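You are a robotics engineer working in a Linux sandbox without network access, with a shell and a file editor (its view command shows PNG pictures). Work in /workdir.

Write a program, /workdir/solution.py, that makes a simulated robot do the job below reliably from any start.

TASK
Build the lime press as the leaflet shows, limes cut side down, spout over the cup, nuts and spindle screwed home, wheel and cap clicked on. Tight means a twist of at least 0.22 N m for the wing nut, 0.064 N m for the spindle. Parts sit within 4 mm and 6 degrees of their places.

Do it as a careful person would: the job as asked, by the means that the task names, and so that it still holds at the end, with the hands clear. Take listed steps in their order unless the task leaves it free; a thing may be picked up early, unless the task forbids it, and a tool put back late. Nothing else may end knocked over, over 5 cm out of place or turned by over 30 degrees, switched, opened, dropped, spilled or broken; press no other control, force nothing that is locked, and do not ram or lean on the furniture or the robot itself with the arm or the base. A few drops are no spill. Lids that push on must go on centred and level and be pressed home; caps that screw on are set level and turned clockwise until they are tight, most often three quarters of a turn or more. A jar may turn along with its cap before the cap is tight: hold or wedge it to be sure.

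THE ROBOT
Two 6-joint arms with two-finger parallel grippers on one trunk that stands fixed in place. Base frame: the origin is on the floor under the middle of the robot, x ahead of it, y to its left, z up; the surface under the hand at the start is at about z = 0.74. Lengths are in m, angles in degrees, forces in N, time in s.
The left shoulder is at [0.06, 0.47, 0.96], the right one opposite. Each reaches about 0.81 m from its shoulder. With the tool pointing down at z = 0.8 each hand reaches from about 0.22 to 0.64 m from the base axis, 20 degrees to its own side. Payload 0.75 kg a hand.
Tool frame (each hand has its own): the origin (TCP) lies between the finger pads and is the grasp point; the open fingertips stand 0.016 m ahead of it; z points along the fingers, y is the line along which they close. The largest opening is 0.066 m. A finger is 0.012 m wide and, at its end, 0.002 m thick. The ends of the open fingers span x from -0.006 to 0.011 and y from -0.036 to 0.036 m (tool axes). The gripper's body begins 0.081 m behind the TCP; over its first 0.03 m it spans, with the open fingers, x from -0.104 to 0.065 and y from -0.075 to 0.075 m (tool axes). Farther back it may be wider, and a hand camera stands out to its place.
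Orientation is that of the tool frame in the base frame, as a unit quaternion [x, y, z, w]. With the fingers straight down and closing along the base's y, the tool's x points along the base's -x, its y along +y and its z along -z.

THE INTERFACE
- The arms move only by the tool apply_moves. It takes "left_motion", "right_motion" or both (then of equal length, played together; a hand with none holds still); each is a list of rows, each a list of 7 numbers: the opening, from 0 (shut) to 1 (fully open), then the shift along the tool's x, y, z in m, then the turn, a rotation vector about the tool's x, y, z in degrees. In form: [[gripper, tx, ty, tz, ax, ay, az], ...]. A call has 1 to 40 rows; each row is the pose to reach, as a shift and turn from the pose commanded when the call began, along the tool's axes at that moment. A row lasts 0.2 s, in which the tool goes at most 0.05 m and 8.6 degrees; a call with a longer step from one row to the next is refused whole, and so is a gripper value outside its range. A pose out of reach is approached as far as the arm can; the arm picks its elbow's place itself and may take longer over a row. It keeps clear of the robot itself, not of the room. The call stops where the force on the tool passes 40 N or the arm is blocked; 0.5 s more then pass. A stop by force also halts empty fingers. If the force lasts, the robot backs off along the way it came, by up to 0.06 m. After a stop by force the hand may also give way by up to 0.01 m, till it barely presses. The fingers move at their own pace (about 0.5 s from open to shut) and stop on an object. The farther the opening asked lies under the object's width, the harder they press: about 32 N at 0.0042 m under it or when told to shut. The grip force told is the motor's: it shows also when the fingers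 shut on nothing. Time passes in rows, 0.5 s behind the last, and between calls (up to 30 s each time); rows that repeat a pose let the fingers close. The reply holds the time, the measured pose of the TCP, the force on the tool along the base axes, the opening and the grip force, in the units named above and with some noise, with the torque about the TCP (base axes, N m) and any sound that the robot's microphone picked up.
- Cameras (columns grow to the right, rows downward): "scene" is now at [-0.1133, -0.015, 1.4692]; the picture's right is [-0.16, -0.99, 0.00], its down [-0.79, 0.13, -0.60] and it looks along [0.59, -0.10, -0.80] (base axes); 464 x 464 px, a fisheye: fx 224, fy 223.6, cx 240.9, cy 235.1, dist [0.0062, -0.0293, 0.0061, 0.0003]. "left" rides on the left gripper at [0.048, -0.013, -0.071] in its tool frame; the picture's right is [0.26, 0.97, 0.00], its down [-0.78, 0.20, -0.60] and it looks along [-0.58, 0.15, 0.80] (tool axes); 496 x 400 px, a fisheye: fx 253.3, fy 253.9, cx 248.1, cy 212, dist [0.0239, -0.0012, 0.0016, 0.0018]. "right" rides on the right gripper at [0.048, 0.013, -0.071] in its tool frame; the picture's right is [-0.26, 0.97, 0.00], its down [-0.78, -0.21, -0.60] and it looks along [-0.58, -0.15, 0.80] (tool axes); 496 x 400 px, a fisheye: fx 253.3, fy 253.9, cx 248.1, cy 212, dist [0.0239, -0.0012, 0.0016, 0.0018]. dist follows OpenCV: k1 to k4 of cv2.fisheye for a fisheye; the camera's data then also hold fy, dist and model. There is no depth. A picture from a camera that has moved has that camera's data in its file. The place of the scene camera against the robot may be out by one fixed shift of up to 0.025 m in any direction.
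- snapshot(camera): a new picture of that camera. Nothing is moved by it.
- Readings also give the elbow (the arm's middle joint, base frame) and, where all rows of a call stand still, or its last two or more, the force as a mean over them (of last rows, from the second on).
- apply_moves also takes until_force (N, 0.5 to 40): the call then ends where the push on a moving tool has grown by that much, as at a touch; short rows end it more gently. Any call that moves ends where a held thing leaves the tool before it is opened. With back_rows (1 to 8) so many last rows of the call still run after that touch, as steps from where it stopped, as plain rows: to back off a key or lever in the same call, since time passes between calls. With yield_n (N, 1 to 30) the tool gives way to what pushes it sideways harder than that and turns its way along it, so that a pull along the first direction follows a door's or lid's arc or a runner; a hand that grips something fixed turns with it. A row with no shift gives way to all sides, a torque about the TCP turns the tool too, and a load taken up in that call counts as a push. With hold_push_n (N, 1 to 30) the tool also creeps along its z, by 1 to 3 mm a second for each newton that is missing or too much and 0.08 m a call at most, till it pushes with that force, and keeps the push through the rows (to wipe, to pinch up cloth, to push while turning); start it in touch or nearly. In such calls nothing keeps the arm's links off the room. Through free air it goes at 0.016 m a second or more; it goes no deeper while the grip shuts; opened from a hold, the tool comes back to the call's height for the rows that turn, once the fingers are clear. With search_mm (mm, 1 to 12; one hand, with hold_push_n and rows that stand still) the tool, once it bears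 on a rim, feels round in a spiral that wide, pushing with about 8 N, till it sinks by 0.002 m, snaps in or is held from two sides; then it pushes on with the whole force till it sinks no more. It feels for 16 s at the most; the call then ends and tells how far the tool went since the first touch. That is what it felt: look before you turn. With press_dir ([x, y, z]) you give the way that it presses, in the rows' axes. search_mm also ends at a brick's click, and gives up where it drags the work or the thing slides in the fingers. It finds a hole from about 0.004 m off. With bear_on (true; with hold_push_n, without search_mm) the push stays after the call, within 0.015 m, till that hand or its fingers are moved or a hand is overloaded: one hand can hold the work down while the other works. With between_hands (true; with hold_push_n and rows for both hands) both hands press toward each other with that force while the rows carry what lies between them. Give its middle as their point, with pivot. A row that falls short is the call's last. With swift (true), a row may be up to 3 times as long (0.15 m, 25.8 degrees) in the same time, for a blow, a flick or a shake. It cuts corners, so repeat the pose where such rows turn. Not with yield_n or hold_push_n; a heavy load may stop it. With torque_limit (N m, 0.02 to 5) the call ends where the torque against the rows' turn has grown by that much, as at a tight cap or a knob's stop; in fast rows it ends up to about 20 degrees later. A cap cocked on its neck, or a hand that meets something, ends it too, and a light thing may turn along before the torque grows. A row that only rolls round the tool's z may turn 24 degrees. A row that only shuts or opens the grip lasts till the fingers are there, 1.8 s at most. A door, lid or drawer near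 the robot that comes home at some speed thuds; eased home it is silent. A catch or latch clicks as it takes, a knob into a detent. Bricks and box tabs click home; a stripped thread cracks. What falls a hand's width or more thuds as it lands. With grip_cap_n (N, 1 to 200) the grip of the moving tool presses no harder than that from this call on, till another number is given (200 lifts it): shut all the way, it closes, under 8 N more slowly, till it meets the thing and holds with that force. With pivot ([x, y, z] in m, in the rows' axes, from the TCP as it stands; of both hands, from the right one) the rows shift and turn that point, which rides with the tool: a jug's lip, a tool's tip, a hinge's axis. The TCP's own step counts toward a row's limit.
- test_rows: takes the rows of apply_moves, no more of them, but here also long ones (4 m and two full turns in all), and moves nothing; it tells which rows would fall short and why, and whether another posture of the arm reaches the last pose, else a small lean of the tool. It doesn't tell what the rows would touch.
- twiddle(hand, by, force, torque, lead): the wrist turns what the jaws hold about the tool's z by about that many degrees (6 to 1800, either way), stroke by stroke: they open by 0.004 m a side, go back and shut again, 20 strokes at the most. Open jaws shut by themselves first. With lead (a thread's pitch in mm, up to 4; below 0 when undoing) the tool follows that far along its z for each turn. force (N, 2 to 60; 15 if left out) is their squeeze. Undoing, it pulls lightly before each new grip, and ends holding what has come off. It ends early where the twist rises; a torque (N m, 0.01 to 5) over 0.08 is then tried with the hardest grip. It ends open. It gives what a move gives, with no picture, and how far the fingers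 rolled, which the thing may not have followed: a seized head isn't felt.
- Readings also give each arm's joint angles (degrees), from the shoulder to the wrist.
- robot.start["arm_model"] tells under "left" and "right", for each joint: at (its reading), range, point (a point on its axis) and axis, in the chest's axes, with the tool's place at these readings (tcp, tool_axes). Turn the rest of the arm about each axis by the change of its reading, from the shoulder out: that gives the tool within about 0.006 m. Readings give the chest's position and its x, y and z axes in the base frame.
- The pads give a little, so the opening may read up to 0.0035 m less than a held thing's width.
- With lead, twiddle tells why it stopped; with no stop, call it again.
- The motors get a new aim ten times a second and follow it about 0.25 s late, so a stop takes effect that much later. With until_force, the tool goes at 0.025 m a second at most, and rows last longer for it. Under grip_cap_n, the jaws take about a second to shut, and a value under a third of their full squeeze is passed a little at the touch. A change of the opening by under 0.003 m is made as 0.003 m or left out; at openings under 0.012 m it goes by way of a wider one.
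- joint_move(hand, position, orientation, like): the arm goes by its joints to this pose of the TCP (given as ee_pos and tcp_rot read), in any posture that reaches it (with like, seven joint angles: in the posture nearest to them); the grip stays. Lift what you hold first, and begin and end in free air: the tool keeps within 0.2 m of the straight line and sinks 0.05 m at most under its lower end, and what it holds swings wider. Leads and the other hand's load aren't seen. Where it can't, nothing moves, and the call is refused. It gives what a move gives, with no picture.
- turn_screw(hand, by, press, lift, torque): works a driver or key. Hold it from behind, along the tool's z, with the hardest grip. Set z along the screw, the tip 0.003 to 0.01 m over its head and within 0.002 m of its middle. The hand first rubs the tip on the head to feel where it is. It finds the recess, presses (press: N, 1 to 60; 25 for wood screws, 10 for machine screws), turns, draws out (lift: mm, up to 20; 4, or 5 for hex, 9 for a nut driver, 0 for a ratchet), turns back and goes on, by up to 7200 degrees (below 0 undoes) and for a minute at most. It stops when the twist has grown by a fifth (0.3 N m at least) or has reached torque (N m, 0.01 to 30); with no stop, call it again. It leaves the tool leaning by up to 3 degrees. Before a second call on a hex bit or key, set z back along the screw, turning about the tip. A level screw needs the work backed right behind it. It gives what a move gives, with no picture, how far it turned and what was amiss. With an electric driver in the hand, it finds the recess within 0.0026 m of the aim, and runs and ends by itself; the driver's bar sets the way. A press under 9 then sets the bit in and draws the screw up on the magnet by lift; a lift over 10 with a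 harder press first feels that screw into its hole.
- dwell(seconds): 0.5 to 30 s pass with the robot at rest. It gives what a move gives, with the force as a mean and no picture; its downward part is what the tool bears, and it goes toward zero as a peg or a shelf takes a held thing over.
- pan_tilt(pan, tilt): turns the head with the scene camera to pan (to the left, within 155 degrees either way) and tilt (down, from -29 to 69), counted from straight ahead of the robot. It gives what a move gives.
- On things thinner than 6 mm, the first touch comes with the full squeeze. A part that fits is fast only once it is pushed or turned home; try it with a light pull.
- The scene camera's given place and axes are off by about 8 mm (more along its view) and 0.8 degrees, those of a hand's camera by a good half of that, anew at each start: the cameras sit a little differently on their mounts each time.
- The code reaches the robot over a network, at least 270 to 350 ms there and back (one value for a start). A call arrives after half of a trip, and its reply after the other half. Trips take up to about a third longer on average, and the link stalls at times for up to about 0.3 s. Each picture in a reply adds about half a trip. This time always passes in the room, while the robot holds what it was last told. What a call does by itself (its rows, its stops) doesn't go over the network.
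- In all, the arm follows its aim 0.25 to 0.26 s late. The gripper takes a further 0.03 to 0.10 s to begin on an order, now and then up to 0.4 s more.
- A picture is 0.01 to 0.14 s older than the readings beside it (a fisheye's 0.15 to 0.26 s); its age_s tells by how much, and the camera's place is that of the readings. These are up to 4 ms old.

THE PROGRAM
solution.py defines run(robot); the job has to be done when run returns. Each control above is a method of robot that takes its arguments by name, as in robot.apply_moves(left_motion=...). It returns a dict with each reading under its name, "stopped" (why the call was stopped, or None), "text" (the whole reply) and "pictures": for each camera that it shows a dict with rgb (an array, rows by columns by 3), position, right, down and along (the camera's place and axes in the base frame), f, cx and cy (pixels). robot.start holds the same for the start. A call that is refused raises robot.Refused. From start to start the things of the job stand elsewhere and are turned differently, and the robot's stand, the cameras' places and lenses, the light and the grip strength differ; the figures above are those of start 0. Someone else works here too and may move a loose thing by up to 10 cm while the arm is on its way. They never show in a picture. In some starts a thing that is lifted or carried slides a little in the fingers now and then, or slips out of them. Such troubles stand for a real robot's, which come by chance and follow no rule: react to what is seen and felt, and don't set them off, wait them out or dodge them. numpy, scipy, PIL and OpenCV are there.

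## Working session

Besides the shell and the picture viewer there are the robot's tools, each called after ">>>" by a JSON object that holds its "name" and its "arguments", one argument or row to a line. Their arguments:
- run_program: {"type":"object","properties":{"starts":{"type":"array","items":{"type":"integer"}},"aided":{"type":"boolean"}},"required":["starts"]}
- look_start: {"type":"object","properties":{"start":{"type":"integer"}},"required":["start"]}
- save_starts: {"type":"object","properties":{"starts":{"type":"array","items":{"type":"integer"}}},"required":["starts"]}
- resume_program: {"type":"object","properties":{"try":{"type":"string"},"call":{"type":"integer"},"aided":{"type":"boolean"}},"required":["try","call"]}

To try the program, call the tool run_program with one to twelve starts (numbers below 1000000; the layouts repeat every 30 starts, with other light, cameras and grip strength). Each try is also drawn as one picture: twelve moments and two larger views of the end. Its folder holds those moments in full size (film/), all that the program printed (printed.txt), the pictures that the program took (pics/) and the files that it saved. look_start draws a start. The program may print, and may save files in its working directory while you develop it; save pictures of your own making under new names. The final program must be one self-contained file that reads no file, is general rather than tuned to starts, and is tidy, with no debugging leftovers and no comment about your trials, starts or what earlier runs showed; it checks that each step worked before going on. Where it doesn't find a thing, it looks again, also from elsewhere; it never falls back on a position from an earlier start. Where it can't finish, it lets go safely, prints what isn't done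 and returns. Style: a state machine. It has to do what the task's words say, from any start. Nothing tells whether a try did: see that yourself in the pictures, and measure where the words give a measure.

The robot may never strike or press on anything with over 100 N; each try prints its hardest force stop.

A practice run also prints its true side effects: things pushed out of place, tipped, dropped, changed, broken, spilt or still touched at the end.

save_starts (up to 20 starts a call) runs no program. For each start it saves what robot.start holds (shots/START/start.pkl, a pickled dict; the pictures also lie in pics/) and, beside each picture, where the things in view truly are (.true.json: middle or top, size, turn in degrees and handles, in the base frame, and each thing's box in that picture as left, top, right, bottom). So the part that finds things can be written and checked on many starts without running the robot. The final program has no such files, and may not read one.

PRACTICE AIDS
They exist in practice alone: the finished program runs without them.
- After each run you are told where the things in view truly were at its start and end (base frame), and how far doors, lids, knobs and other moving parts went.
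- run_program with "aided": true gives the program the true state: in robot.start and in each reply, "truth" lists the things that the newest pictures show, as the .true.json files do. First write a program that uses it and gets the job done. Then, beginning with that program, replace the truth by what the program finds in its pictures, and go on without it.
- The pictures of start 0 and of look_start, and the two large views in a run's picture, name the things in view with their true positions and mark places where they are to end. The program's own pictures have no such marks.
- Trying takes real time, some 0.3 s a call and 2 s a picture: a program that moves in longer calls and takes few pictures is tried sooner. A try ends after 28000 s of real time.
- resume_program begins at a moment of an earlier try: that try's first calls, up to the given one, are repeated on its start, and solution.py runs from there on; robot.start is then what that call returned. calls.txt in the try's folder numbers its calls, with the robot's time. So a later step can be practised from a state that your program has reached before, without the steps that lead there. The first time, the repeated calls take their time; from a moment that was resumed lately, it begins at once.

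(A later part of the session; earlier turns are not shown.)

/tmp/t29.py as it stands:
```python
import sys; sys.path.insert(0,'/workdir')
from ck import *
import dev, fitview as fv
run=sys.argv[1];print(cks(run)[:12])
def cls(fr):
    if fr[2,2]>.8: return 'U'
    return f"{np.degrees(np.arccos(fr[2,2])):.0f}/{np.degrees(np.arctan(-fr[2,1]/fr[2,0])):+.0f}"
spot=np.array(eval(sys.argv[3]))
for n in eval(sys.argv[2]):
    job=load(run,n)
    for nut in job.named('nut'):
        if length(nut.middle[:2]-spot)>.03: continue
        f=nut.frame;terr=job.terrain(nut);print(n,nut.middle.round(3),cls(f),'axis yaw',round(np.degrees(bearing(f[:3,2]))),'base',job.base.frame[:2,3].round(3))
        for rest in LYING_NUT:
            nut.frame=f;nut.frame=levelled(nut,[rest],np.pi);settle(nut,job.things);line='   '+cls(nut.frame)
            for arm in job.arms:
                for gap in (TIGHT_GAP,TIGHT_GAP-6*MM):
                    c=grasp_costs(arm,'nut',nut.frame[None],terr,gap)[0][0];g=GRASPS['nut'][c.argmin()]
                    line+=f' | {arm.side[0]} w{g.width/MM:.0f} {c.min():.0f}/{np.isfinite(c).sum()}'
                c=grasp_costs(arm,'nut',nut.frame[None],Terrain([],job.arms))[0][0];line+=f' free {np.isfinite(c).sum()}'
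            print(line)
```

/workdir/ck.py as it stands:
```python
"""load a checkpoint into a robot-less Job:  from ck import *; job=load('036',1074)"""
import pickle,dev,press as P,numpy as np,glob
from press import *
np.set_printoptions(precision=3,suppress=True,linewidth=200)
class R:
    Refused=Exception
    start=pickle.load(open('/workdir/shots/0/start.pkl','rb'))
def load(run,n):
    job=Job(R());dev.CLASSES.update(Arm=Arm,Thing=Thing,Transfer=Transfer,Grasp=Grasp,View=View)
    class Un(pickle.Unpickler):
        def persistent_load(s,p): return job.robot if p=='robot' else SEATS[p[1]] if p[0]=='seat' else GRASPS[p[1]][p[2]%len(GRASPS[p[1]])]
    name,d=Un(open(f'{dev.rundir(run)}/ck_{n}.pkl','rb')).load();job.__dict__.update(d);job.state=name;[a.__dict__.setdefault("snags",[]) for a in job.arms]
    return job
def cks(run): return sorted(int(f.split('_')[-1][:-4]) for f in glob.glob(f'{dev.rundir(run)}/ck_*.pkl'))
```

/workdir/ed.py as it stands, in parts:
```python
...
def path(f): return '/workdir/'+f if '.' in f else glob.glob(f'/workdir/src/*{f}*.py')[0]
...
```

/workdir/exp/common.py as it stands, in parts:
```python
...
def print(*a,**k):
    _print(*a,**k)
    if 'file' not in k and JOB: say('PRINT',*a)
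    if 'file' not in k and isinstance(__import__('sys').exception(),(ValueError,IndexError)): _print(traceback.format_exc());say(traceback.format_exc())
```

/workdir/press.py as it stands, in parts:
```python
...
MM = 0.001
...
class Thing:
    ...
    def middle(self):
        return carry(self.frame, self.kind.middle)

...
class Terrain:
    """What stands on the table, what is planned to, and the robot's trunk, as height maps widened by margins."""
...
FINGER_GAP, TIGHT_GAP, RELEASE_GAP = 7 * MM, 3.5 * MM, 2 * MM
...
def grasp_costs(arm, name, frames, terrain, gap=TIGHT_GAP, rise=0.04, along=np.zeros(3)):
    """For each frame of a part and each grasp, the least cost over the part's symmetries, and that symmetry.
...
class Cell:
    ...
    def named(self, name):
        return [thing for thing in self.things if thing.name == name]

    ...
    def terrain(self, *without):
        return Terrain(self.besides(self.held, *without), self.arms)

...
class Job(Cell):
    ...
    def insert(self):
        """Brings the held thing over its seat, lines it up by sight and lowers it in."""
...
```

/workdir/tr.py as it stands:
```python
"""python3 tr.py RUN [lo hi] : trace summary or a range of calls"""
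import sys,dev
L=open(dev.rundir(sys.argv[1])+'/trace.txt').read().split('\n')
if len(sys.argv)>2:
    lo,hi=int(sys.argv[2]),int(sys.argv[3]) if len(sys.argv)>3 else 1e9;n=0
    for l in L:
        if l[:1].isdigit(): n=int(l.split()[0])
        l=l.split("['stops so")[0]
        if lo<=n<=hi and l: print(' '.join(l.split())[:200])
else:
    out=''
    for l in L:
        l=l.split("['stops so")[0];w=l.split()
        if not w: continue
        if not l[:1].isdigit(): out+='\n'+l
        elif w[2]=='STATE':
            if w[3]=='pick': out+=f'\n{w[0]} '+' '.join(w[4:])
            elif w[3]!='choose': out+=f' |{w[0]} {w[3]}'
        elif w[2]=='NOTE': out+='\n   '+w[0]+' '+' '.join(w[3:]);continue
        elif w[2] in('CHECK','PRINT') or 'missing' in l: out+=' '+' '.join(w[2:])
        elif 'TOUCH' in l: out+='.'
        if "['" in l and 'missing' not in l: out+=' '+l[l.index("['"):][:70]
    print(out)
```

```bash
cd /workdir; cat src/55_grasps.py; python3 build.py; python3 tr.py 047.107 | grep -n PRINT | head -30
```

```text
# ---------------------------------------------------------------- grasps and seats

PAD_MIDDLE, FINGER_END = 3.2, 16
SLIGHT = (0, -10, 10, -20, 20, -30, 30, -40, 40, 50)
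SIDEWAYS = tuple(sign * lean for lean in (46, 55, 70, 90, 110, 125, 134, 140) for sign in (-1, 1))
STEEP = (40, 46, 55, 125, 134, 140)
ALL_ROUND = (0, -15, 15, -30, 30, -40, 40, *SIDEWAYS)


@dataclass(eq=False)
class Grasp:
    """The tool's pose in a part's frame, the width between the pads, the cost of using the grasp at all, the cost
    of seating the part with it, and the most force that the fingers may use."""
    tool: np.ndarray
    width: float
    cost: float
    seating: float
    squeeze: float = FULL_SQUEEZE

    def holds(self, arm, within):
        """Whether an arm's shut fingers stand about as far apart as they should."""
        return abs(arm.opening + 1.5 * MM - self.width) < within and arm.opening > 0.5 * MM


def pinches(at, width, depth, leans, seating=30, yaws=(0,), cost=0.0, roll=0, pad=PAD_MIDDLE):
    """Grasps about a point of a part (mm), the fingertips a depth beyond it; the part can be seated with those
    that lean no more than the given angle."""
    return [Grasp(pose(axes=turn(Z, yaw * DEG))
                  @ pose(np.array(at) * MM, turn(Y, roll * DEG) @ turn(Z, np.sign(roll) * np.pi / 2)
                         @ pointing_down(0, lean * DEG))
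                  @ pose(np.array([-pad, 0, depth - FINGER_END]) * MM),
                  width * MM, cost, (lean / 25) ** 2 if abs(lean) <= seating else np.inf)
            for lean in leans for yaw in yaws]


def wall_pinches(radius, height, width, depth, yaws):
    return [grasp for side in (1, -1) for grasp in pinches(
        (0, side * radius, height), width, depth, SLIGHT, yaws=[yaw - side * 90 for yaw in yaws])]


def either_way(grasps):
    """Grasps, and the same ones with the hand turned half round."""
    flip = pose((PAD_MIDDLE * MM, 0, 0), turn(Z, np.pi)) @ pose((-PAD_MIDDLE * MM, 0, 0))
    return grasps + [replace(grasp, tool=grasp.tool @ flip) for grasp in grasps]


def end_pinches(height, depth, leans, over_axis=0.0):
    """Grasps of a lying part by its two end faces."""
    return either_way(pinches((over_axis, 0, height / 2), height, depth, leans, -1, cost=1 + over_axis / 2, roll=90))


def skew_pinches(at, width, depth, skew, leans, cost):
    """Grasps of a part that are turned to either side of square."""
    frames = [pose(np.array(at) * [1, side, 1] * MM, turn(X, side * skew * DEG)) for side in (1, -1)]
    square = pinches((0, 0, 0), width, depth, [sign * lean for lean in leans for sign in (-1, 1)])
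    return [Grasp(frame @ grasp.tool, width * MM, cost, np.inf) for frame in frames for grasp in square]


def gently(squeeze, grasps):
    return [replace(grasp, squeeze=squeeze) for grasp in grasps]


GRASPS = {
    "cup": pinches((0, 0, 32), 50.5, 6, ALL_ROUND),
    "strainer": pinches((0, 0, 18), 55, 5.5, SLIGHT),
    "pan": wall_pinches(74.5, 22, 2.7, 8, range(40, 321, 20)),
    "ring": wall_pinches(57.5, 41, 3.5, 10, [0]),
    "sieve": pinches((0, 0, 16), 11, 8, SLIGHT),
    "lime": gently(20, pinches((0, 0, 7), 44, 3, (0, -12, 12, -25, 25, -38, 38, 50))),
    "plate": pinches((0, 0, 27), 23, 9, SLIGHT),
    "sleeve": (pinches((0, 0, 39), 17.8, 8, SLIGHT, 10) + pinches((0, 0, 36), 17.8, 4, ALL_ROUND[5:], -1)
               + pinches((0, 0, 14), 17.8, 4, SIDEWAYS, -1) + end_pinches(50, 6, (0, -20, 20, -40, 40, -50, 50))),
    "crossbar": pinches((0, 0, 9), 30, 6, SLIGHT, 10, [90]),
    "washer": pinches((0, 0, 1.5), 21.2, 1.5, SLIGHT[:7], 10),
    "nut": (pinches((0, 0, 6.5), 16.9, 4.5, SLIGHT[:7], 0, [90], pad=1)
            + gently(16, pinches((0, 0, 16), 39, 7.3, ALL_ROUND, -1)
                     + pinches((0, 0, 16), 39, 4.5, ALL_ROUND[5:], -1, cost=4)
                     + skew_pinches((0, 0.85, 12.5), 38, 7.3, 20, STEEP, 3)
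                     + skew_pinches((0, 3.7, 11.45), 33.6, 7.3, 45, STEEP, 3))
            + skew_pinches((0, 15, 17.7), 9.9, 4.5, -15, (42, 48, 55), 1)
            + skew_pinches((0, 15.4, 19.3), 9.9, 4.5, -15, (70, 90), 2)
            + skew_pinches((0, 3.7, 11.45), 33.6, 3.5, 45, (44, 55, 90, 125, 136), 5)
            + end_pinches(11.3, 5, (0, -20, 20)) + end_pinches(11.3, 3, (-35, 35, -45, 45, -50, 50), 5.5)),
    "spindle": (pinches((0, 0, 55), 28, 4, [0], pad=1) + pinches((0, 0, 53.5), 28, 10, ALL_ROUND[3:], 50)
                + [grasp for height, width, depth, cost in ((76, 9.2, 9, 1), (76, 9.2, 5, 3.5), (30, 13.8, 8, 1),
                                                            (30, 13.8, 5, 2.5), (12, 13.8, 4, 3))
                   for grasp in pinches((0, 0, height), width, depth, SIDEWAYS, -1, cost=cost)]),
    "wheel": pinches((0, 0, 8), 55.8, 5, SLIGHT, 10),
    "cap": pinches((0, 0, 9), 18, 5, ALL_ROUND, 10) + pinches((0, 0, 17.5), 18, 7, (-50, 50, 58), 0, (0, 5, 10), 2),
}


def is_free(grasp, kind):
    """Whether nothing of a part but the place that is gripped comes against the fingers."""
    x, y, z = carry(inverse(grasp.tool), kind.points).T / MM
    back = FINGER_END - z
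    outward = np.abs(y) - grasp.width / MM / 2
    beside = (back > 0) & (x > -1.3 - 0.38 * back) & (x < 9 + 0.27 * back) & (outward < 10 + 0.44 * back)
    return (outward - 0.1 * back)[beside].max() < 1.2


GRASPS = {name: [grasp for grasp in grasps if is_free(grasp, KINDS[name])] for name, grasps in GRASPS.items()}
GRASPS["spout"] = either_way(pinches((92, 0, 19), 27.4, 5, SLIGHT))
GRASPS["rim"] = wall_pinches(57.5, 46, 3.5, 4, [0])
NUDGES = {"ring": "rim", "plate": "plate"}


def symmetries(name):
    """The turns of a part's frame that leave the part as it is."""
    count = {"base": 1, "pan": 1, "spout": 1, "crossbar": 2, "nut": 2}.get(name, 24)
    return pose(axes=turn(Z, np.arange(count) * 2 * np.pi / count))


@dataclass(eq=False)
class Seat:
    """Where a part belongs (mm, in the base's frame), how far above that it begins to go in, its play there, how
    far above its place it is let go, and the part that it goes into, if that isn't the base."""
    name: str
    place: tuple
    entry: float
    play: float
    release: float = 0
    guide: str = None

    def on(self, base):
        return base.frame @ pose(np.array(self.place) * MM)

    def offset(self, thing, base):
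        """Where a thing is, in mm from its place."""
        return (inverse(self.on(base)) @ thing.frame)[:3, 3] / MM


@dataclass
class Thread:
    """The pitch of a threaded part, the twist that it is tightened to, the turn of a stroke, the most strokes that it
    can take, and how wide the fingers open to go back."""
    pitch: float
    tight: float
    sweep: float
    strokes: int
    opening: float


THREADS = {"nut": Thread(1.25 * MM, 0.22, 180 * DEG, 22, 50 * MM),
           "spindle": Thread(4 * MM, 0.11, 280 * DEG, 12, 42 * MM)}
PUSH_FITS = {"wheel": 30, "cap": 19}
POSTS = (-POST_SPAN, POST_SPAN)
SEATS = [Seat("cup", (CUP_AHEAD, 0, 15), 4, 1.5), Seat("strainer", (CUP_AHEAD, 0, 44), 11, 2, guide="cup"),
         Seat("pan", (0, 0, 66), 6, 1.2), Seat("ring", (0, 0, 76), 7, 1.6, guide="pan"),
         Seat("sieve", (0, 0, 76), 50, 1.8, guide="ring"),
         *[Seat("lime", turn(Z, yaw * DEG) @ (30, 0, 80), 8, 2, 2, "ring") for yaw in (0, 120, 240)],
         Seat("plate", (0, 0, 105.6), 20.4, 1.8, guide="ring"),
         *[Seat("sleeve", (0, y, 112), 83, 0.8) for y in POSTS], Seat("crossbar", (0, 0, 162), 33, 0.9),
         *[Seat("washer", (0, y, 178), 17, 0.8, 2) for y in POSTS],
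         *[Seat("nut", (0, y, 181), 14, 0.8, 10) for y in POSTS],
         Seat("spindle", (0, 0, 148.3), 33.7, 1.2, 22, "crossbar"),
         Seat("wheel", (0, 0, 209.8), 26.5, 0.8, guide="crossbar"), Seat("cap", (0, 0, 227.3), 9.3, 0.8, guide="wheel")]
7:182 left sieve seat w11 lean0 PRINT pick: the sieve isn't where it should be |186 recover |187 check CHECK pan [-0.2 0.7 0.2] [-0. 0.1 -0.5] True |191 search |195 locate [('spindle', np.float64(0.31))] missing []
18:452 left sleeve seat w18 lean0. |462 insert.. |473 check CHECK sleeve [-0.4 0.1 -0.1] [-0.1 -0.1 0. ] True PRINT choose: the crossbar can't be brought to its place as it seems to lie |477 recover |477 search |482 locate [('spindle', np.float64(0.31))] missing [] PRINT choose: the crossbar can't be brought to its place as it seems to lie |482 recover |483 search |487 locate [('spindle', np.float64(0.31))] missing [] PRINT choose: the crossbar can't be brought to its place as it seems to lie |487 recover |488 search |492 locate [('spindle', np.float64(0.31))] missing [] PRINT choose: the crossbar can't be brought to its place as it seems to lie |492 recover |493 search |497 locate [('spindle', np.float64(0.31))] missing [] PRINT choose: the crossbar can't be brought to its place as it seems to lie |497 recover |498 search |502 locate [('spindle', np.float64(0.31))] missing [] PRINT choose: the crossbar can't be brought to its place as it seems to lie |502 recover |503 search |507 locate [('spindle', np.float64(0.31))] missing [] PRINT choose: the crossbar can't be brought to its place as it seems to lie |507 recover |508 search |512 locate [('spindle', np.float64(0.31))] missing [] PRINT choose: the crossbar can't be brought to its place as it seems to lie |512 recover |513 search |517 locate [('spindle', np.float64(0.31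))] missing [] PRINT choose: the crossbar can't be brought to its place as it seems to lie |517 recover |518 search |522 locate [('spindle', np.float64(0.31))] missing [] PRINT choose: the crossbar can't be brought to its place as it seems to lie |522 recover |523 search |527 locate [('spindle', np.float64(0.31))] missing [] PRINT choose: the crossbar can't be brought to its place as it seems to lie |527 recover |528 search |532 locate [('spindle', np.float64(0.31))] missing [] PRINT choose: the crossbar can't be brought to its place as it seems to lie |532 recover |533 search |537 locate [('spindle', np.float64(0.31))] missing [] PRINT choose: the crossbar can't be brought to its place as it seems to lie |537 recover |538 search |542 locate [('spindle', np.float64(0.31))] missing [] PRINT choose: the crossbar can't be brought to its place as it seems to lie PRINT clock 1147.2 calls 542 cpu 203 real 1228 MB 320
```

```bash
cd /workdir; python3 tr.py 047.107 | sed -n 1,19p | cut -c1-700; ls runs/047_start107/pics | tail -12; cat > /tmp/t30.py <<'E'
import sys; sys.path.insert(0,'/workdir')
from ck import *
print(cks('047.107')[-25:])
job=load('047.107',473 if 473 in cks('047.107') else 477)
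for t in job.things:
    if not t.seat: print(t.name,t.middle.round(3),'z',t.frame[:3,2].round(2),'x',t.frame[:3,0].round(2),round(t.score,2))
bar=job.named('crossbar')[0]
terr=job.terrain(bar)
for arm in job.arms:
    for gap in (TIGHT_GAP,TIGHT_GAP-6*MM):
        print(arm.side,gap,grasp_costs(arm,'crossbar',bar.frame[None],terr,gap)[0].round(1))
    print(arm.side,'nospindle',grasp_costs(arm,'crossbar',bar.frame[None],job.terrain(bar,*job.named('spindle')))[0].round(1))
    print(arm.side,'free',grasp_costs(arm,'crossbar',bar.frame[None],Terrain([],job.arms))[0].round(1))
E
python3 /tmp/t30.py
```

```text
 |0 survey |38 locate [('spindle', np.float64(0.31))] missing []
46 left pan stage w3 lean0. |55 put_down. |62 drag
80 left cup seat w50 lean0. |89 insert. |100 check CHECK cup [0.7 0.6 0.7] [-0.6 -0.7 0. ] True
104 left strainer seat w55 lean0. |114 insert.. |125 check CHECK strainer [ 1. -2.1 0. ] [-0.1 0.1 0. ] True
133 left pan seat w3 lean0. |142 insert.. |153 check CHECK pan [0. 0.9 0.4] [-0.1 0. 0.5] True
157 left ring seat w4 lean0. |167 insert.. |178 check CHECK ring [-0.1 0.9 0.3] [-0.1 0. 0. ] True
182 left sieve seat w11 lean0 PRINT pick: the sieve isn't where it should be |186 recover |187 check CHECK pan [-0.2 0.7 0.2] [-0. 0.1 -0.5] True |191 search |195 locate [('spindle', np.float64(0.31))] missing []
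195 left sieve seat w11 lean10. |204 insert.. |215 check CHECK sieve [ 1. 0.7 -0.5] [-0.2 0.1 0. ] True |219 check CHECK pan [ 0. 0.8 -0. ] [-0.1 -0.2 0.4] True |223 centre
227 left lime seat w44 lean25. |237 insert.. |248 check CHECK lime [0.1 0.3 0. ] [-0. 0.1 0. ] True
252 right lime stage w44 lean0. |262 put_down.
269 left lime seat w44 lean25. |279 insert.. |290 check CHECK lime [0.4 0.2 0.5] [-0.1 0. 0. ] True
294 right lime stage w44 lean12. |308 put_down.
315 left lime seat w44 lean25. |325 insert.. |337 check CHECK lime [-0.8 1. -0.7] [-0.1 -0.1 -0. ] True
341 left plate seat w23 lean0. |350 insert.. |361 check CHECK plate [ 2.2 -0.5 0.9] [-0.1 -0.2 -0. ] True |365 check CHECK pan [-0.5 0.8 -0. ] [-0.2 0.1 -0.4] True |369 centre |373 nudge. |384 centre
388 right sleeve stage w18 lean20. |401 put_down.
408 left sleeve seat w18 lean0. |418 insert.. |431 check CHECK sleeve [-0.9 -0.8 -0.1] [ 0.1 0.1 -0. ] True
435 right sleeve stage w18 lean0. |445 put_down.
452 left sleeve seat w18 lean0. |462 insert.. |473 check CHECK sleeve [-0.4 0.1 -0.1] [-0.1 -0.1 0. ] True PRINT choose: the crossbar can't be brought to its place as it seems to lie |477 recover |477 search |482 locate [('spindle', np.float64(0.31))] missing [] PRINT choose: the crossbar can't be brought to its place as it seems to lie |482 recover |483 search |487 locate [('spindle', np.float64(0.31))] missing [] PRINT choose: the crossbar can't be brought to its place as it seems to lie |487 recover |488 search |492 locate [('spindle', np.float64(0.31))] missing [] PRINT choose: the crossbar can't be brought to its place as it seems to lie |492 recover |493 search |497 locate [('spindle',
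581_right.json
581_right.png
583_right.json
583_right.png
586_right.json
586_right.png
588_right.json
588_right.png
591_right.json
591_right.png
593_right.json
593_right.png
[482, 483, 487, 488, 492, 493, 497, 498, 502, 503, 507, 508, 512, 513, 517, 518, 522, 523, 527, 528, 532, 533, 537, 538, 542]
base [0.463 0.188 0.839] z [0. 0. 1.] x [-0.9   0.44  0.  ] 0.49
leaflet [0.624 0.049 0.873] z [0.   0.01 1.  ] x [ 1.    0.03 -0.  ] 0.39
rack [ 0.528 -0.199  0.76 ] z [0. 0. 1.] x [ 1.  0. -0.] 0.37
board [ 0.307 -0.25   0.743] z [ 0. -0.  1.] x [ 1.   -0.01 -0.  ] 0.45
crossbar [ 0.4   -0.166  0.75 ] z [0. 0. 1.] x [ 1.    0.05 -0.  ] 0.61
wheel [ 0.455 -0.406  0.748] z [0. 0. 1.] x [ 1.   -0.03 -0.  ] 0.58
cap [ 0.302 -0.426  0.749] z [ 0. -0.  1.] x [ 1. -0. -0.] 0.52
sleeve [0.423 0.104 0.879] z [-0. -0.  1.] x [ 0.56 -0.83 -0.  ] 0.64
washer [ 0.5   -0.218  0.758] z [-0.  0.  1.] x [ 1. -0.  0.] 0.49
washer [ 0.5   -0.258  0.758] z [-0.  0.  1.] x [ 1.   -0.01  0.  ] 0.54
spindle [ 0.435 -0.174  0.753] z [-0.28  0.96  0.09] x [-0.02  0.08 -1.  ] 0.31
nut [ 0.29  -0.08   0.748] z [-0.82 -0.57 -0.  ] x [ 0. -0. -1.] 0.38
nut [ 0.439 -0.311  0.748] z [-0.24 -0.97  0.  ] x [-0. -0. -1.] 0.37
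left 0.0035 [[inf inf inf inf inf inf inf inf inf inf]]
left -0.0025 [[inf inf inf inf inf inf inf inf inf inf]]
left nospindle [[inf inf inf inf inf inf inf inf inf inf]]
left free [[inf inf inf inf inf inf inf inf inf inf]]
right 0.0035 [[inf inf inf inf inf inf inf inf inf inf]]
right -0.0025 [[inf inf inf inf inf inf inf inf inf inf]]
right nospindle [[0.8 0.9 1.  1.1 1.3 1.5 1.8 2.9 2.8 3.7]]
right free [[0.8 0.9 1.  1.1 1.3 1.5 1.8 2.6 2.8 3.7]]
```

```bash
cd /workdir; python3 /tmp/t29.py 047.100 "[564,570]" "(0.594,0)" 2>&1 | tail -20; python3 tr.py 047.100 | sed -n 19,26p | cut -c1-1200
```

```text
[38, 42, 59, 68, 78, 82, 92, 103, 107, 111, 120, 134]
564 [ 0.595 -0.001  0.758] 90/-0 axis yaw -14 base [0.448 0.191]
   90/-0 | l w17 inf/0 | l w17 inf/0 free 9 | r w34 8/7 | r w34 14/7 free 8
   90/-19 | l w17 inf/0 | l w17 inf/0 free 14 | r w17 inf/0 | r w17 inf/0 free 0
   90/+19 | l w17 inf/0 | l w17 inf/0 free 4 | r w34 11/2 | r w17 inf/0 free 7
   120/+0 | l w17 inf/0 | l w17 inf/0 free 0 | r w17 inf/0 | r w17 inf/0 free 0
570 [ 0.592 -0.005  0.757] 90/+19 axis yaw -15 base [0.448 0.191]
   90/+0 | l w17 inf/0 | l w17 inf/0 free 8 | r w34 8/9 | r w34 14/9 free 12
   90/-19 | l w17 inf/0 | l w17 inf/0 free 13 | r w17 inf/0 | r w17 inf/0 free 0
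   90/+19 | l w17 inf/0 | l w17 inf/0 free 4 | r w34 12/1 | r w17 inf/0 free 6
   120/+0 | l w17 inf/0 | l w17 inf/0 free 0 | r w17 inf/0 | r w17 inf/0 free 1
475 right washer stage w21 lean0. |485 put_down.
492 left washer seat w21 lean0. |502 insert.. |513 check CHECK washer [ 0.9 -0.3 0.1] [-0. 0.1 -0. ] True
517 right washer stage w21 lean0. |527 put_down.
534 left washer seat w21 lean0. |545 insert.. |560 check CHECK washer [-0.3 -0.3 -0.3] [-0.1 0.1 -0. ] True
564 right nut stage w34 lean119 PRINT pick: the nut lies otherwise than it seemed |570 recover PRINT choose: the nut can't be brought to its place as it seems to lie |571 recover |572 search |579 locate [('spindle', np.float64(0.31))] missing [] PRINT choose: the nut can't be brought to its place as it seems to lie |579 recover |580 search |586 locate [('spindle', np.float64(0.31))] missing [] PRINT choose: the nut can't be brought to its place as it seems to lie |586 recover |587 search |593 locate [('spindle', np.float64(0.31))] missing [] PRINT choose: the nut can't be brought to its place as it seems to lie |593 recover |594 search |600 locate [('spindle', np.float64(0.31))] missing [] PRINT choose: the nut can't be brought to its place as it seems to lie |600 recover |601 search |607 locate [('spindle', np.float64(0.31))] missing [] PRINT choose: the nut can't be brought to its place as it seems to lie |607 recover |608 search |614 locate [('spindle', np.float64(0.31))] missing [] PRINT choose: the nut can't be brought to its place as it seems to lie |614 recover |615 search |621 locate [('spindle', np.float64(0.31))] missing []
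621 right nut stage w34 lean123 PRINT pick: the nut lies otherwise than it seemed |625 recover PRINT choose: the nut can't be brought to its place as it seems to lie |626 recover |627 search |633 locate [('spindle', np.float64(0.31))] missing [] PRINT choose: the nut can't be brought to its place as it seems to lie |633 recover |634 search |640 locate [('spindle', np.float64(0.31))] missing [] PRINT choose: the nut can't be brought to its place as it seems to lie |640 recover |641 search |647 locate [('spindle', np.float64(0.31))] missing [] PRINT choose: the nut can't be brought to its place as it seems to lie |647 recover |648 search |654 locate [('spindle', np.float64(0.31))] missing [] PRINT choose: the nut can't be brought to its place as it seems to lie |654 recover |655 search |661 locate [('spindle', np.float64(0.31))] missing [] PRINT choose: the nut can't be brought to its place as it seems to lie PRINT clock 1717.3 calls 661 cpu 276 real 1504 MB 412
```

```bash
cd /workdir; ls runs/047_start107 | head -30; ls runs/047_start107/pics | head -30 | tr '\n' ' '; python3 - <<'E'
import json,glob
for f in sorted(glob.glob('shots/17/pics/*scene*.true.json')):
    d=json.load(open(f))
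    L=d if isinstance(d,list) else d.get('things',d)
    for t in L:
        if any(k in str(t.get('name')) for k in ('spindle','crossbar')): print(t)
E
```

```text
calls.txt
ck_100.pkl
ck_104.pkl
ck_114.pkl
ck_125.pkl
ck_129.pkl
ck_133.pkl
ck_142.pkl
ck_153.pkl
ck_157.pkl
ck_167.pkl
ck_178.pkl
ck_182.pkl
ck_186.pkl
ck_187.pkl
ck_191.pkl
ck_195.pkl
ck_204.pkl
ck_215.pkl
ck_219.pkl
ck_223.pkl
ck_227.pkl
ck_237.pkl
ck_248.pkl
ck_252.pkl
ck_262.pkl
ck_269.pkl
ck_279.pkl
ck_290.pkl
ck_294.pkl
000_left.json 000_left.png 000_right.json 000_right.png 000_scene.json 000_scene.png 005_left.json 005_left.png 007_left.json 007_left.png 010_left.json 010_left.png 013_left.json 013_left.png 017_left.json 017_left.png 019_left.json 019_left.png 022_left.json 022_left.png 024_left.json 024_left.png 028_right.json 028_right.png 031_right.json 031_right.png 033_right.json 033_right.png 036_right.json 036_right.png {'name': 'crossbar', 'centre': [0.397, -0.168, 0.75], 'size': [0.22, 0.03, 0.02], 'yaw': -87.0, 'tilt': 0, 'foot_top_z': [0.74, 0.76], 'box': [321, 226, 372, 254]}
```

```bash
cd /workdir; python3 mont.py 047.107 586,588,591,593 2 1.0; cat src/16_parts.py; cat src/50_find.py | sed -n 1,252p
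```

```text
# ---------------------------------------------------------------- the parts, in mm, each as it stands when built in

POST_SPAN, CUP_AHEAD = 93.8, 111.5
WING = [(8.0, 1.5), (17.9, 8.2), (19.6, 16.9), (15.7, 23.0), (11.1, 21.0), (8.0, 12.0)]
FLAT = np.array([[0, 0, 1.0], [1, 0, 0], [0, 1, 0]])

BASE_OUTLINE = [(-65.6, -112.4), (35, -112.4), (149.6, -39.4), (149.6, 39.4), (35, 112.4), (-65.6, 112.4)]
DOME = [(22.4 * abs(np.cos(a)) ** 0.92, 25.6 * np.sin(a) ** 0.92) for a in np.linspace(0, np.pi / 2, 12)]
SPOUT = [block((75, 103), ys, zs) for ys, zs in (((-13.7, 13.7), (7, 10)), ((-13.7, -11.6), (10, 23)),
                                                 ((11.6, 13.7), (10, 23)))]
STUDS = [lathe([(2.4, 10), (2.4, 15.5), (0, 15.5)], turn(Z, yaw * DEG) @ (63.3, 0, 0)) for yaw in range(30, 360, 60)]


class Kind(Shape):
    """A kind of thing: its colour, the height of its plainest outline, the sweep of turns in which it looks
    different when upright, and the tilts at which it may also lie, as it comes or after a fall."""

    def __init__(self, colour, level, sweep, *lofts, rests=(), falls=(), spacing=2.5):
        super().__init__(*lofts, spacing=spacing * MM)
        self.colour, self.level, self.sweep, self.small = colour, level * MM, sweep * DEG, self.radius < 0.05
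        self.rests, self.falls = ([turn(Y, tilt * DEG) for tilt in tilts] for tilts in ((0, *rests), falls))
        self.fallen = False

    def reckon_with_falls(self):
        self.rests, self.falls, self.fallen = self.rests + self.falls, [], True

    def resting(self, axes, place, support=TABLE):
        """The frame with these axes that lies on a level support, its middle over a place."""
        middle = axes @ self.middle
        return pose((*(place[:2] - middle[:2]), support - (self.corners @ axes[2]).min()), axes)


KINDS = {
    "base": Kind("green", 16, 360, slab(rounded(BASE_OUTLINE, 25), 5, 12.3),
                 lathe([(0, 15), (46.8, 15), (46.8, 72), (41, 72), (41, 66), (0, 66)]),
                 tube(24.5, 29, 15, 19, (CUP_AHEAD, 0, 0)), block((0, 5), (0, 5), (0, 5)),
                 *[lathe([(0, 15), (8.65, 15), (8.65, 112), (3.75, 112), (3.75, 195), (0, 195)], (0, y, 0))
                   for y in (-POST_SPAN, POST_SPAN)], spacing=3),
    "leaflet": Kind("paper", 8, 70, slab([(0, 0), (195, 0), (135, 265), (1, 4)], -210, 210, turn(X, np.pi / 2)),
                    spacing=5),
    "rack": Kind("wood", 8, 360, block((-55, 55), (-140, 140), (0, 8)), tube(7.5, 15.5, 8, 40, (24, 110, 0)),
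                 *[lathe([(0, 8), (3.2, 8), (3.2, 22), (0, 22)], (25, y, 0)) for y in (0, 50)],
                 *[block((-46, -6), (y - 4, y + 4), (8, 16)) for y in (-18, -60)], spacing=3),
    "board": Kind("white", 8, 180, block((-38, 38), (-95, 95), (0, 8)), spacing=3),
    "pan": Kind("steel", 28, 0, lathe([(0, 0), (40, 0), (40, 7), (75.8, 7), (75.8, 9.8), (0, 9.8)]),
                open_tube(73.1, 75.8, 9.8, 28, 9.1), *SPOUT, *STUDS, spacing=3),
    "ring": Kind("steel", 50, 0, tube(55.8, 59.2, 0, 50), spacing=3),
    "plate": Kind("green", 4, 0, lathe([(0, 0), (53.6, 0), (53.6, 5.5), (15.7, 5.8), (11.8, 12), (11.3, 39), (0, 39)])),
    "sieve": Kind("brass", 4, 0, lathe([(0, 0), (53.8, 0), (53.8, 3.5), (5.5, 3.5), (5.5, 24), (0, 24)])),
    "crossbar": Kind("green", 16, 180, block((-15, 15), (-110, 110), (0, 16)), tube(7.6, 14.1, 16, 19.7),
                     *[tube(4.69, 4.7, 16, 16.01, (0, y, 0)) for y in (-POST_SPAN, POST_SPAN)]),
    "lime": Kind("lime", 8, 0, lathe([(0, 0), *DOME]), spacing=2),
    "wheel": Kind("black", 16, 0, tube(20.9, 27.9, 1, 14.5), tube(5.4, 11, 0, 16), spacing=2),
    "strainer": Kind("black", 28, 0, lathe([(15, 0), (16, 0), (21, 11), (27.5, 11), (27.5, 23), (26, 23),
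                                            (26, 12.3), (20.2, 12.3), (15, 0)]), spacing=2),
    "cup": Kind("steel", 40, 0, lathe([(0, 0), (22.8, 0), (25.8, 40), (24.8, 40), (21.8, 1.5), (0, 1.5)]),
                falls=[86, 180], spacing=2),
    "cap": Kind("red", 16, 0, lathe([(5.2, 0), (9, 0), (9, 13.5), (5, 18), (0, 18)]), falls=[90, 180], spacing=1),
    "sleeve": Kind("brass", 50, 0, tube(4.4, 8.9, 0, 50), rests=[90], spacing=1.5),
    "washer": Kind("steel", 16, 0, tube(4.4, 10.6, 0, 3), spacing=1),
    "spindle": Kind("steel", 16, 0, lathe([(0, 0), (3.6, 0), (6.9, 3.7), (6.9, 46), (13.8, 46), (13.8, 61.4),
                                           (4.8, 61.4), (4.8, 88), (0, 88)]), rests=[85], spacing=1.5),
    "nut": Kind("steel", 16, 180, tube(4.3, 8.45, 0, 11.3), slab(WING, -1.7, 1.7, FLAT),
                slab(WING, -1.7, 1.7, turn(Z, np.pi) @ FLAT), rests=[90], spacing=1),
}
COUNTS = {"lime": 3, "sleeve": 2, "washer": 2, "nut": 2}
FIXTURES = ("leaflet", "rack", "board")
LYING_NUT = [turn(Y, tilt * DEG) @ turn(Z, roll * DEG) for tilt, roll in ((90, 0), (90, -19), (90, 19), (120, 0))]
SUPPORTS = {"rack": (8, 16), "board": (8,), "base": (15,)}


@dataclass(eq=False)
class Thing:
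    name: str
    frame: np.ndarray
    score: float = 0.0
    seat: object = None

    @property
    def kind(self):
        return KINDS[self.name]

    @property
    def middle(self):
        return carry(self.frame, self.kind.middle)

    @property
    def points(self):
        return carry(self.frame, self.kind.points)


# ---------------------------------------------------------------- finding things

CELL = 1.5 * MM
WORK_AREA = np.array([[0.13, -0.68], [0.85, 0.76]])
SURE, DOUBTFUL = 0.28, 0.2
SEARCH_ORDER = [("base",), ("leaflet", "rack", "board"),
                ("pan", "ring", "plate", "sieve", "crossbar", "lime", "wheel", "strainer", "cup", "cap", "sleeve"),
                ("washer", "spindle", "nut")]


def free_sight(view, tall):
    """From 0 to 1, how far each pixel is from the fingers and from the given tall things."""
    mask = view.clear_mask.copy()
    for thing in tall:
        cover = np.zeros_like(mask)
        columns, rows = np.clip(view.pixels(thing.points), 0, np.array(mask.shape[::-1]) - 1).astype(int).T
        cover[rows, columns] = 1
        cover = cv2.dilate(cover, np.ones((9, 9), np.uint8))
        mask[cv2.erode(cover, np.ones((5, 5), np.uint8)) > 0] = 0
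    return np.minimum(cv2.distanceTransform(mask, cv2.DIST_L2, 3) / 10, 1) ** 2 + 1e-5 * view.clear_mask


class Chart:
    """The table as seen from above, put together from views, sharp at one height."""

    def __init__(self, views, area, tall, level):
        self.low, self.level = area[0], level
        xs, ys = (np.arange(low, high, CELL) for low, high in area.T)
        grid = np.stack(np.broadcast_arrays(xs[:, None], ys, TABLE + level), -1)
        coarse = cv2.resize(grid, None, fx=0.25, fy=0.25)
        total, most = np.full((*grid.shape[:2], 4), 1e-20, np.float32), 0
        for view in views:
            sight = view.eye - coarse
            weight = unit(sight)[..., 2] ** 10 / (length(sight) / 0.3) ** 6
            fine = cv2.resize(np.dstack([view.pixels(coarse), weight]).astype(np.float32), grid.shape[1::-1])
            most = most + fine[..., 2] * view.sample(view.clear_mask * 255, fine[..., :2])
            weight = fine[..., 2] * view.sample(free_sight(view, tall).astype(np.float32), fine[..., :2])
            total += view.sample(cv2.cvtColor(view.rgb, cv2.COLOR_RGB2RGBA), fine[..., :2]) * weight[..., None]
        image = total[..., :3] / total[..., 3:] * 255
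        self.tints, self.green = tints(image, 61), image[..., 1].astype(np.uint8)
        xx, xy, yy = cv2.split(edge_tensor(image))
        strength = np.hypot(xx - yy, 2 * xy) ** 0.5 + 1e-9
        self.edges = np.dstack([yy - xx, 2 * xy]) / (strength * (strength + 0.03))[..., None]
        blind = cv2.dilate((total[..., 3] < 1e-3 * most).astype(np.uint8), np.ones((3, 3), np.uint8)) > 0
        self.edges[blind] = 0
        clutter = cv2.GaussianBlur(length(self.edges), (0, 0), 3) - length(cv2.GaussianBlur(self.edges, (0, 0), 3))
        self.tints["steel"] = (0.3 * self.tints["steel"] * ~blind + 100 * above(clutter, 0.22, 0.3)).astype(np.uint8)

    def stencil(self, kind, axes, cell):
        """What edges and colour to expect of a thing with these axes, around its middle."""
        frame = kind.resting(axes, np.zeros(2), 0)
        eye = carry(inverse(frame), 20 * Z)
        points, steps = kind.outline(eye)
        heights = np.abs(carry(frame, points)[:, 2] - self.level)
        kept = heights < heights.min() + 12 * MM
        kept[kept] = ~kind.hides(eye, points[kept])
        points, steps = carry(frame, points[kept]), steps[kept] @ axes.T
        body = carry(frame, kind.points)
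        half = int(np.abs(body[:, :2]).max() / cell) + 5
        stencil = np.zeros((2 * half + 1, 2 * half + 1, 3), np.float32)
        doubled, share = 2 * bearing(steps), length(steps[:, :2]) / length(steps[:, :2]).sum()
        np.add.at(stencil, tuple(np.round(points[:, :2] / cell).astype(int).T + half),
                  np.column_stack([-np.cos(doubled), -np.sin(doubled), 0 * share]) * share[:, None])
        inside = np.zeros(stencil.shape[:2], np.uint8)
        inside[tuple(np.round(body[:, :2] / cell).astype(int).T + half)] = 1
        inside = cv2.morphologyEx(inside, cv2.MORPH_CLOSE, np.ones((3, 3), np.uint8))
        border = cv2.dilate(inside, np.ones((7, 7), np.uint8)) - inside
        stencil[..., 2] = 0.5 * (inside / inside.sum() - 0.8 * border / border.sum())
        return stencil

    def guesses(self, kind, rest):
        """Frames where the chart looks like a thing lying in one way, with their scores, the best first."""
        shrink = 3 if kind.radius > 0.12 else 2 if kind.radius > 0.04 else 1
        cell = CELL * shrink
        layers = np.dstack([self.edges, self.tints[kind.colour] / np.float32(100)])
        layers = cv2.GaussianBlur(layers, (0, 0), 0.8 * shrink)[::shrink, ::shrink].copy()
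        sweep = kind.sweep if rest[2, 2] > 0.99 else 2 * np.pi
        yaws = np.linspace(-sweep / 2, sweep / 2, int(sweep * kind.radius / cell / 3) + 1, endpoint=False)
        best, best_yaw = np.full(layers.shape[:2], -1, np.float32), np.zeros(layers.shape[:2])
        for yaw in yaws:
            stencil = self.stencil(kind, turn(Z, yaw) @ rest, cell)
            padded = cv2.copyMakeBorder(layers, *[len(stencil) // 2] * 4, cv2.BORDER_CONSTANT)
            score = cv2.matchTemplate(padded, stencil, cv2.TM_CCORR)
            best_yaw[score > best] = yaw
            best = np.maximum(best, score)
        peaks = np.argwhere((best == cv2.dilate(best, np.ones((11, 11), np.uint8))) & (best > 0.08))
        return [(best[i, j], kind.resting(turn(Z, best_yaw[i, j]) @ rest, self.low + np.array([i, j]) * cell))
                for i, j in peaks]


def best_views(views, thing, others, count=4):
    """The views that show a thing best: near, and with little of it hidden."""
    points = thing.points[::len(thing.kind.points) // 40 + 1]
    worth = np.array([view.shows(view.pixels(points)).mean() / length(view.eye - thing.middle) ** 2 for view in views])
    for index in np.argsort(-worth)[:2 * count]:
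        worth[index] *= 1 - hidden_by(others, views[index].eye, points).mean()
        worth[index] *= 1e3
    return [views[index] for index in np.argsort(-worth)[:count] if worth[index] > 0.1 * worth.max()]


def colour_agreement(thing, views, others):
    """The share of a thing's visible surface that has its colour."""
    stride = len(thing.kind.points) // 150 + 1
    points, normals = thing.points[::stride], thing.kind.normals[::stride] @ thing.frame[:3, :3].T
    found = [0.0]
    for view in views:
        seen = points[((unit(view.eye - points) * normals).sum(1) > 0.3) & view.shows(view.pixels(points))]
        seen = seen[~hidden_by([thing, *others], view.eye, seen)]
        if len(seen):
            found += list(view.sample(view.tints[thing.kind.colour], view.pixels(seen)[None])[0])
    return np.mean(found) / 100


def overlaps(thing, other):
    """Whether a thing's middle lies where another thing is."""
    if other.name in ("rack", "board") and thing.kind.small:
        return False
    if other.name == "base" and thing.kind.small and thing.kind.fallen:
        return length((other.points - thing.middle)[other.points[:, 2] > TABLE + 0.03, :2]).min() < 12 * MM
    if thing.name == "leaflet":
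        return thing.middle[0] < other.middle[0] and other.name == "base"
    gap = length((other.points - thing.middle)[:, :2]).min()
    half_width = np.ptp(other.kind.corners, axis=0)[:2].min() / 2
    return gap < 6 * MM or length(thing.middle[:2] - other.middle[:2]) < min(0.8 * half_width, 0.05)


def aim_spout(pan, views, others):
    """Turns a fitted pan about its axis to where the pictures show its spout; the whole pan's fit decides among
    the likeliest directions."""
    spout, frames = Shape(*SPOUT), pan.frame @ pose(axes=turn(Z, np.arange(0, 360, 3) * DEG))
    near, options = neighbours(pan, others), []
    probes = [Probe(spout, frame, views, near, 80) for frame in frames]
    scores = np.array([probe.strength(np.arange(-1.5, 2)).max(1).sum() / (len(probe.slope) + 30) if probe.scans else 0
                       for probe in probes])
    for _ in range(4):
        best = scores.argmax()
        frame, score = fit_pose(pan.kind, frames[best], views, freedom(1.5, 1, 0.5, 3), near)
        options.append((score + 0.3 * scores[best], frame))
        scores[(best + np.arange(-5, 6)) % len(scores)] = 0
    pan.frame = max(options, key=lambda option: option[0])[1]


def judge(thing, views, others, spread=None):
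    """Fits a thing to the views that show it best and tells how well its edges and colour agree."""
    near = [other for other in others if other is not thing
            and (other.name == "base" or length(other.middle - thing.middle) < 0.2)]
    good = best_views(views, thing, near)
    if spread is None:
        spread = freedom(6, 8, 14, 14) if thing.kind.small else freedom(8, 2, 1, 4)
    thing.frame, score = fit_pose(thing.kind, thing.frame, good, spread, near)
    return score * min(1.0, (0.3 if thing.kind.small else 0.7) + 4 * colour_agreement(thing, good, near))


def explore(thing, views, others):
    """Tries a small thing in every way that it may lie at its place, keeps the best and gives its score."""
    near = [other for other in others if other is not thing and length(other.middle - thing.middle) < 0.15]
    good, kind, options = best_views(views, thing, near, 3), thing.kind, []
    for rest in kind.rests:
        sweep = kind.sweep if rest[2, 2] > 0.99 else 2 * np.pi
        for yaw in np.arange(0, sweep + DEG, 20 * DEG):
            frame = kind.resting(turn(Z, yaw) @ rest, thing.middle, support_under(thing, others))
            probe = Probe(kind, frame, good, near, 70)
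            if len(probe.slope) > 12:
                step, merit = probe.best_move(freedom(0.45 * kind.radius / MM, 5, 10, 11), 3000)
                options.append((merit, Thing(thing.name, probe.moved(step))))
    rivals = [thing] + [option for _, option in sorted(options, key=lambda pair: -pair[0])[:4]]
    scores = [judge(rival, views, [other for other in others if other is not thing]) for rival in rivals]
    thing.frame = rivals[np.argmax(scores)].frame
    return max(scores)


def sightings(name, count, views, known, chart_at, edge):
    """Fitted things of a kind beside the known ones, with their scores."""
    kind, found = KINDS[name], []
    for rest in kind.rests:
        levels = [kind.level] if rest[2, 2] > 0.99 else [8 * MM, 18 * MM]
        guesses, tried = [guess for level in levels for guess in chart_at(level).guesses(kind, rest)], []
        for _, frame in sorted(guesses, key=lambda guess: -guess[0]):
            thing = Thing(name, frame)
            if any(length(thing.middle - spot) < 9 * MM for spot in tried) or any(overlaps(thing, o) for o in known):
                continue
            support = support_under(thing, known)
            if thing.middle[0] < edge - 5 * MM and support == TABLE and name not in FIXTURES:
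                continue
            tried.append(thing.middle)
            thing.frame = shifted(frame, Z * (support - TABLE))
            thing.score = judge(thing, views, known)
            found.append(thing)
            if len(tried) >= count + (2 if kind.radius > 0.1 else 5):
                break
    found.sort(key=lambda thing: -thing.score)
    if len(kind.rests) > 1:
        for thing in found[:count + 5]:
            sure = [other for other in found if other.score > SURE]
            if len(assign([name] * count, sure, known)) < count and not any(overlaps(thing, other) for other in sure):
                thing.score = explore(thing, views, known)
    return found


def assign(names, seen, known):
    """Shares the spots where something is seen out among the names, so that the scores add up highest."""
    spots = []
    for thing in sorted(seen, key=lambda thing: -thing.score):
        rivals = [spot[thing.name] for spot in spots if thing.name in spot]
        if thing.score > DOUBTFUL and not any(overlaps(thing, other) for other in known + rivals):
            spot = next((spot for spot in spots if length(thing.middle[:2] - spot["middle"])
                         < 0.6 * min(thing.kind.radius, spot["radius"])), None)
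            if spot is None:
                spots.append(spot := {"middle": thing.middle[:2], "radius": thing.kind.radius})
            spot.setdefault(thing.name, thing)
    table = np.array([[spot[name].score if name in spot else 0 for spot in spots] for name in names])
    rows, columns = linear_sum_assignment(table.reshape(len(names), len(spots)), maximize=True)
    return [spots[column][names[row]] for row, column in zip(rows, columns) if table[row, column] > 0]


def find(names, views, known, edge):
    """The things, one for each of the names if it is seen, that the views show beside the known ones and behind
    the table's edge."""
    area, found = np.array([[edge - 0.03, WORK_AREA[0, 1]], WORK_AREA[1]]), []
    flat = SUPPORTS if any(KINDS[name].fallen for name in names) else FIXTURES[1:]
    for group in SEARCH_ORDER:
        there = known + found
        chart_at = lru_cache(3)(partial(Chart, views, area, [thing for thing in there if thing.name not in flat]))
        seen = [thing for name in group if name in names
                for thing in sightings(name, names.count(name), views, there, chart_at, edge)]
        for thing in assign([name for name in names if name in group], seen, there):
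            if thing.name == "pan":
                aim_spout(thing, best_views(views, thing, there), there)
                judge(thing, views, there)
            found.append(thing)
    return found


def support_under(thing, known):
    """The height of the table, or of the fixture or base, under a thing's middle."""
    levels, around = [0], turn(Z, np.arange(4) * np.pi / 2) @ (3.5 * MM * X)
    for other in known if thing.kind.small else []:
        spot = carry(inverse(other.frame), thing.middle) * [1, 1, 0]
        levels += [level for level in SUPPORTS.get(other.name, ())
                   if other.kind.hides(spot + Z, spot + around + (level - 5) * MM * Z).any()]
    return TABLE + max(levels) * MM


def table_edge(views):
    """The x of the table's front edge, where the bright wood begins."""
    chart = Chart(views, np.array([[0.1, -0.3], [0.4, 0.4]]), [], 0)
    tone = np.log(chart.green + 20.0)
    bright = np.median(tone[-30:], 0)
    rise = np.median((tone[8:] - tone[:-8]) * (tone[8:] > bright - 0.3), 1)
    return 0.1 + CELL * (np.convolve(rise, np.ones(5), "same").argmax() + 4)Traceback (most recent call last):
  File "/workdir/mont.py", line 22, in <module>
    mont(it,'tmp/a.png',int(a[3]),float(a[4]),box=tuple(map(int,a[5].split(','))) if len(a)>5 else None)
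    ~~~~^^^^^^^^^^^^^^^^^^^^^^^^^^^^^^^^^^^^^^^^^^^^^^^^^^^^^^^^^^^^^^^^^^^^^^^^^^^^^^^^^^^^^^^^^^^^^^^^
  File "/workdir/mont.py", line 11, in mont
    H=max(i.shape[0] for i in ims);W=max(i.shape[1] for i in ims)
ValueError: max() iterable argument is empty
```

```bash
cd /workdir; cat mont.py | sed -n 1,25p; python3 - <<'E'
from PIL import Image
ims=[Image.open(f'runs/047_start107/pics/{n}_right.png').convert('RGB') for n in (591,593)]
W=Image.new('RGB',(992,400))
for i,im in enumerate(ims): W.paste(im,(496*i,0))
W=W.resize((1488,600));W.save('tmp/a.png')
E
```

```text
import sys,glob,cv2,numpy as np
from dev import snaps
def mont(items,out,cols=3,s=1.25,box=None):
    ims=[]
    for lab,f in items:
        im=cv2.imread(f) if isinstance(f,str) else f
        if isinstance(f,str) and 'scene' not in f and '/pics/' in f: im=im[::-1,::-1]
        if box: im=im[box[1]:box[3],box[0]:box[2]]
        im=cv2.resize(im,None,fx=s,fy=s,interpolation=cv2.INTER_CUBIC)
        cv2.putText(im,str(lab),(5,20),0,0.6,(0,0,255),2);ims.append(im)
    H=max(i.shape[0] for i in ims);W=max(i.shape[1] for i in ims)
    ims=[np.pad(i,((0,H-i.shape[0]),(0,W-i.shape[1]),(0,0))) for i in ims]
    cols=min(cols,len(ims))
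    while len(ims)%cols: ims.append(ims[0]*0)
    cv2.imwrite(out,np.vstack([np.hstack(ims[i:i+cols]) for i in range(0,len(ims),cols)]))
if __name__=='__main__':
    # run ids cols scale [box]
    a=sys.argv;S=snaps(a[1]);it=[]
    for n in a[2].split(','):
        lo,hi=(int(n.split('-')[0]),int(n.split('-')[-1]))
        it+=[(s['n'],s['file']) for s in S if lo<=s['n']<=hi]
    mont(it,'tmp/a.png',int(a[3]),float(a[4]),box=tuple(map(int,a[5].split(','))) if len(a)>5 else None)
```

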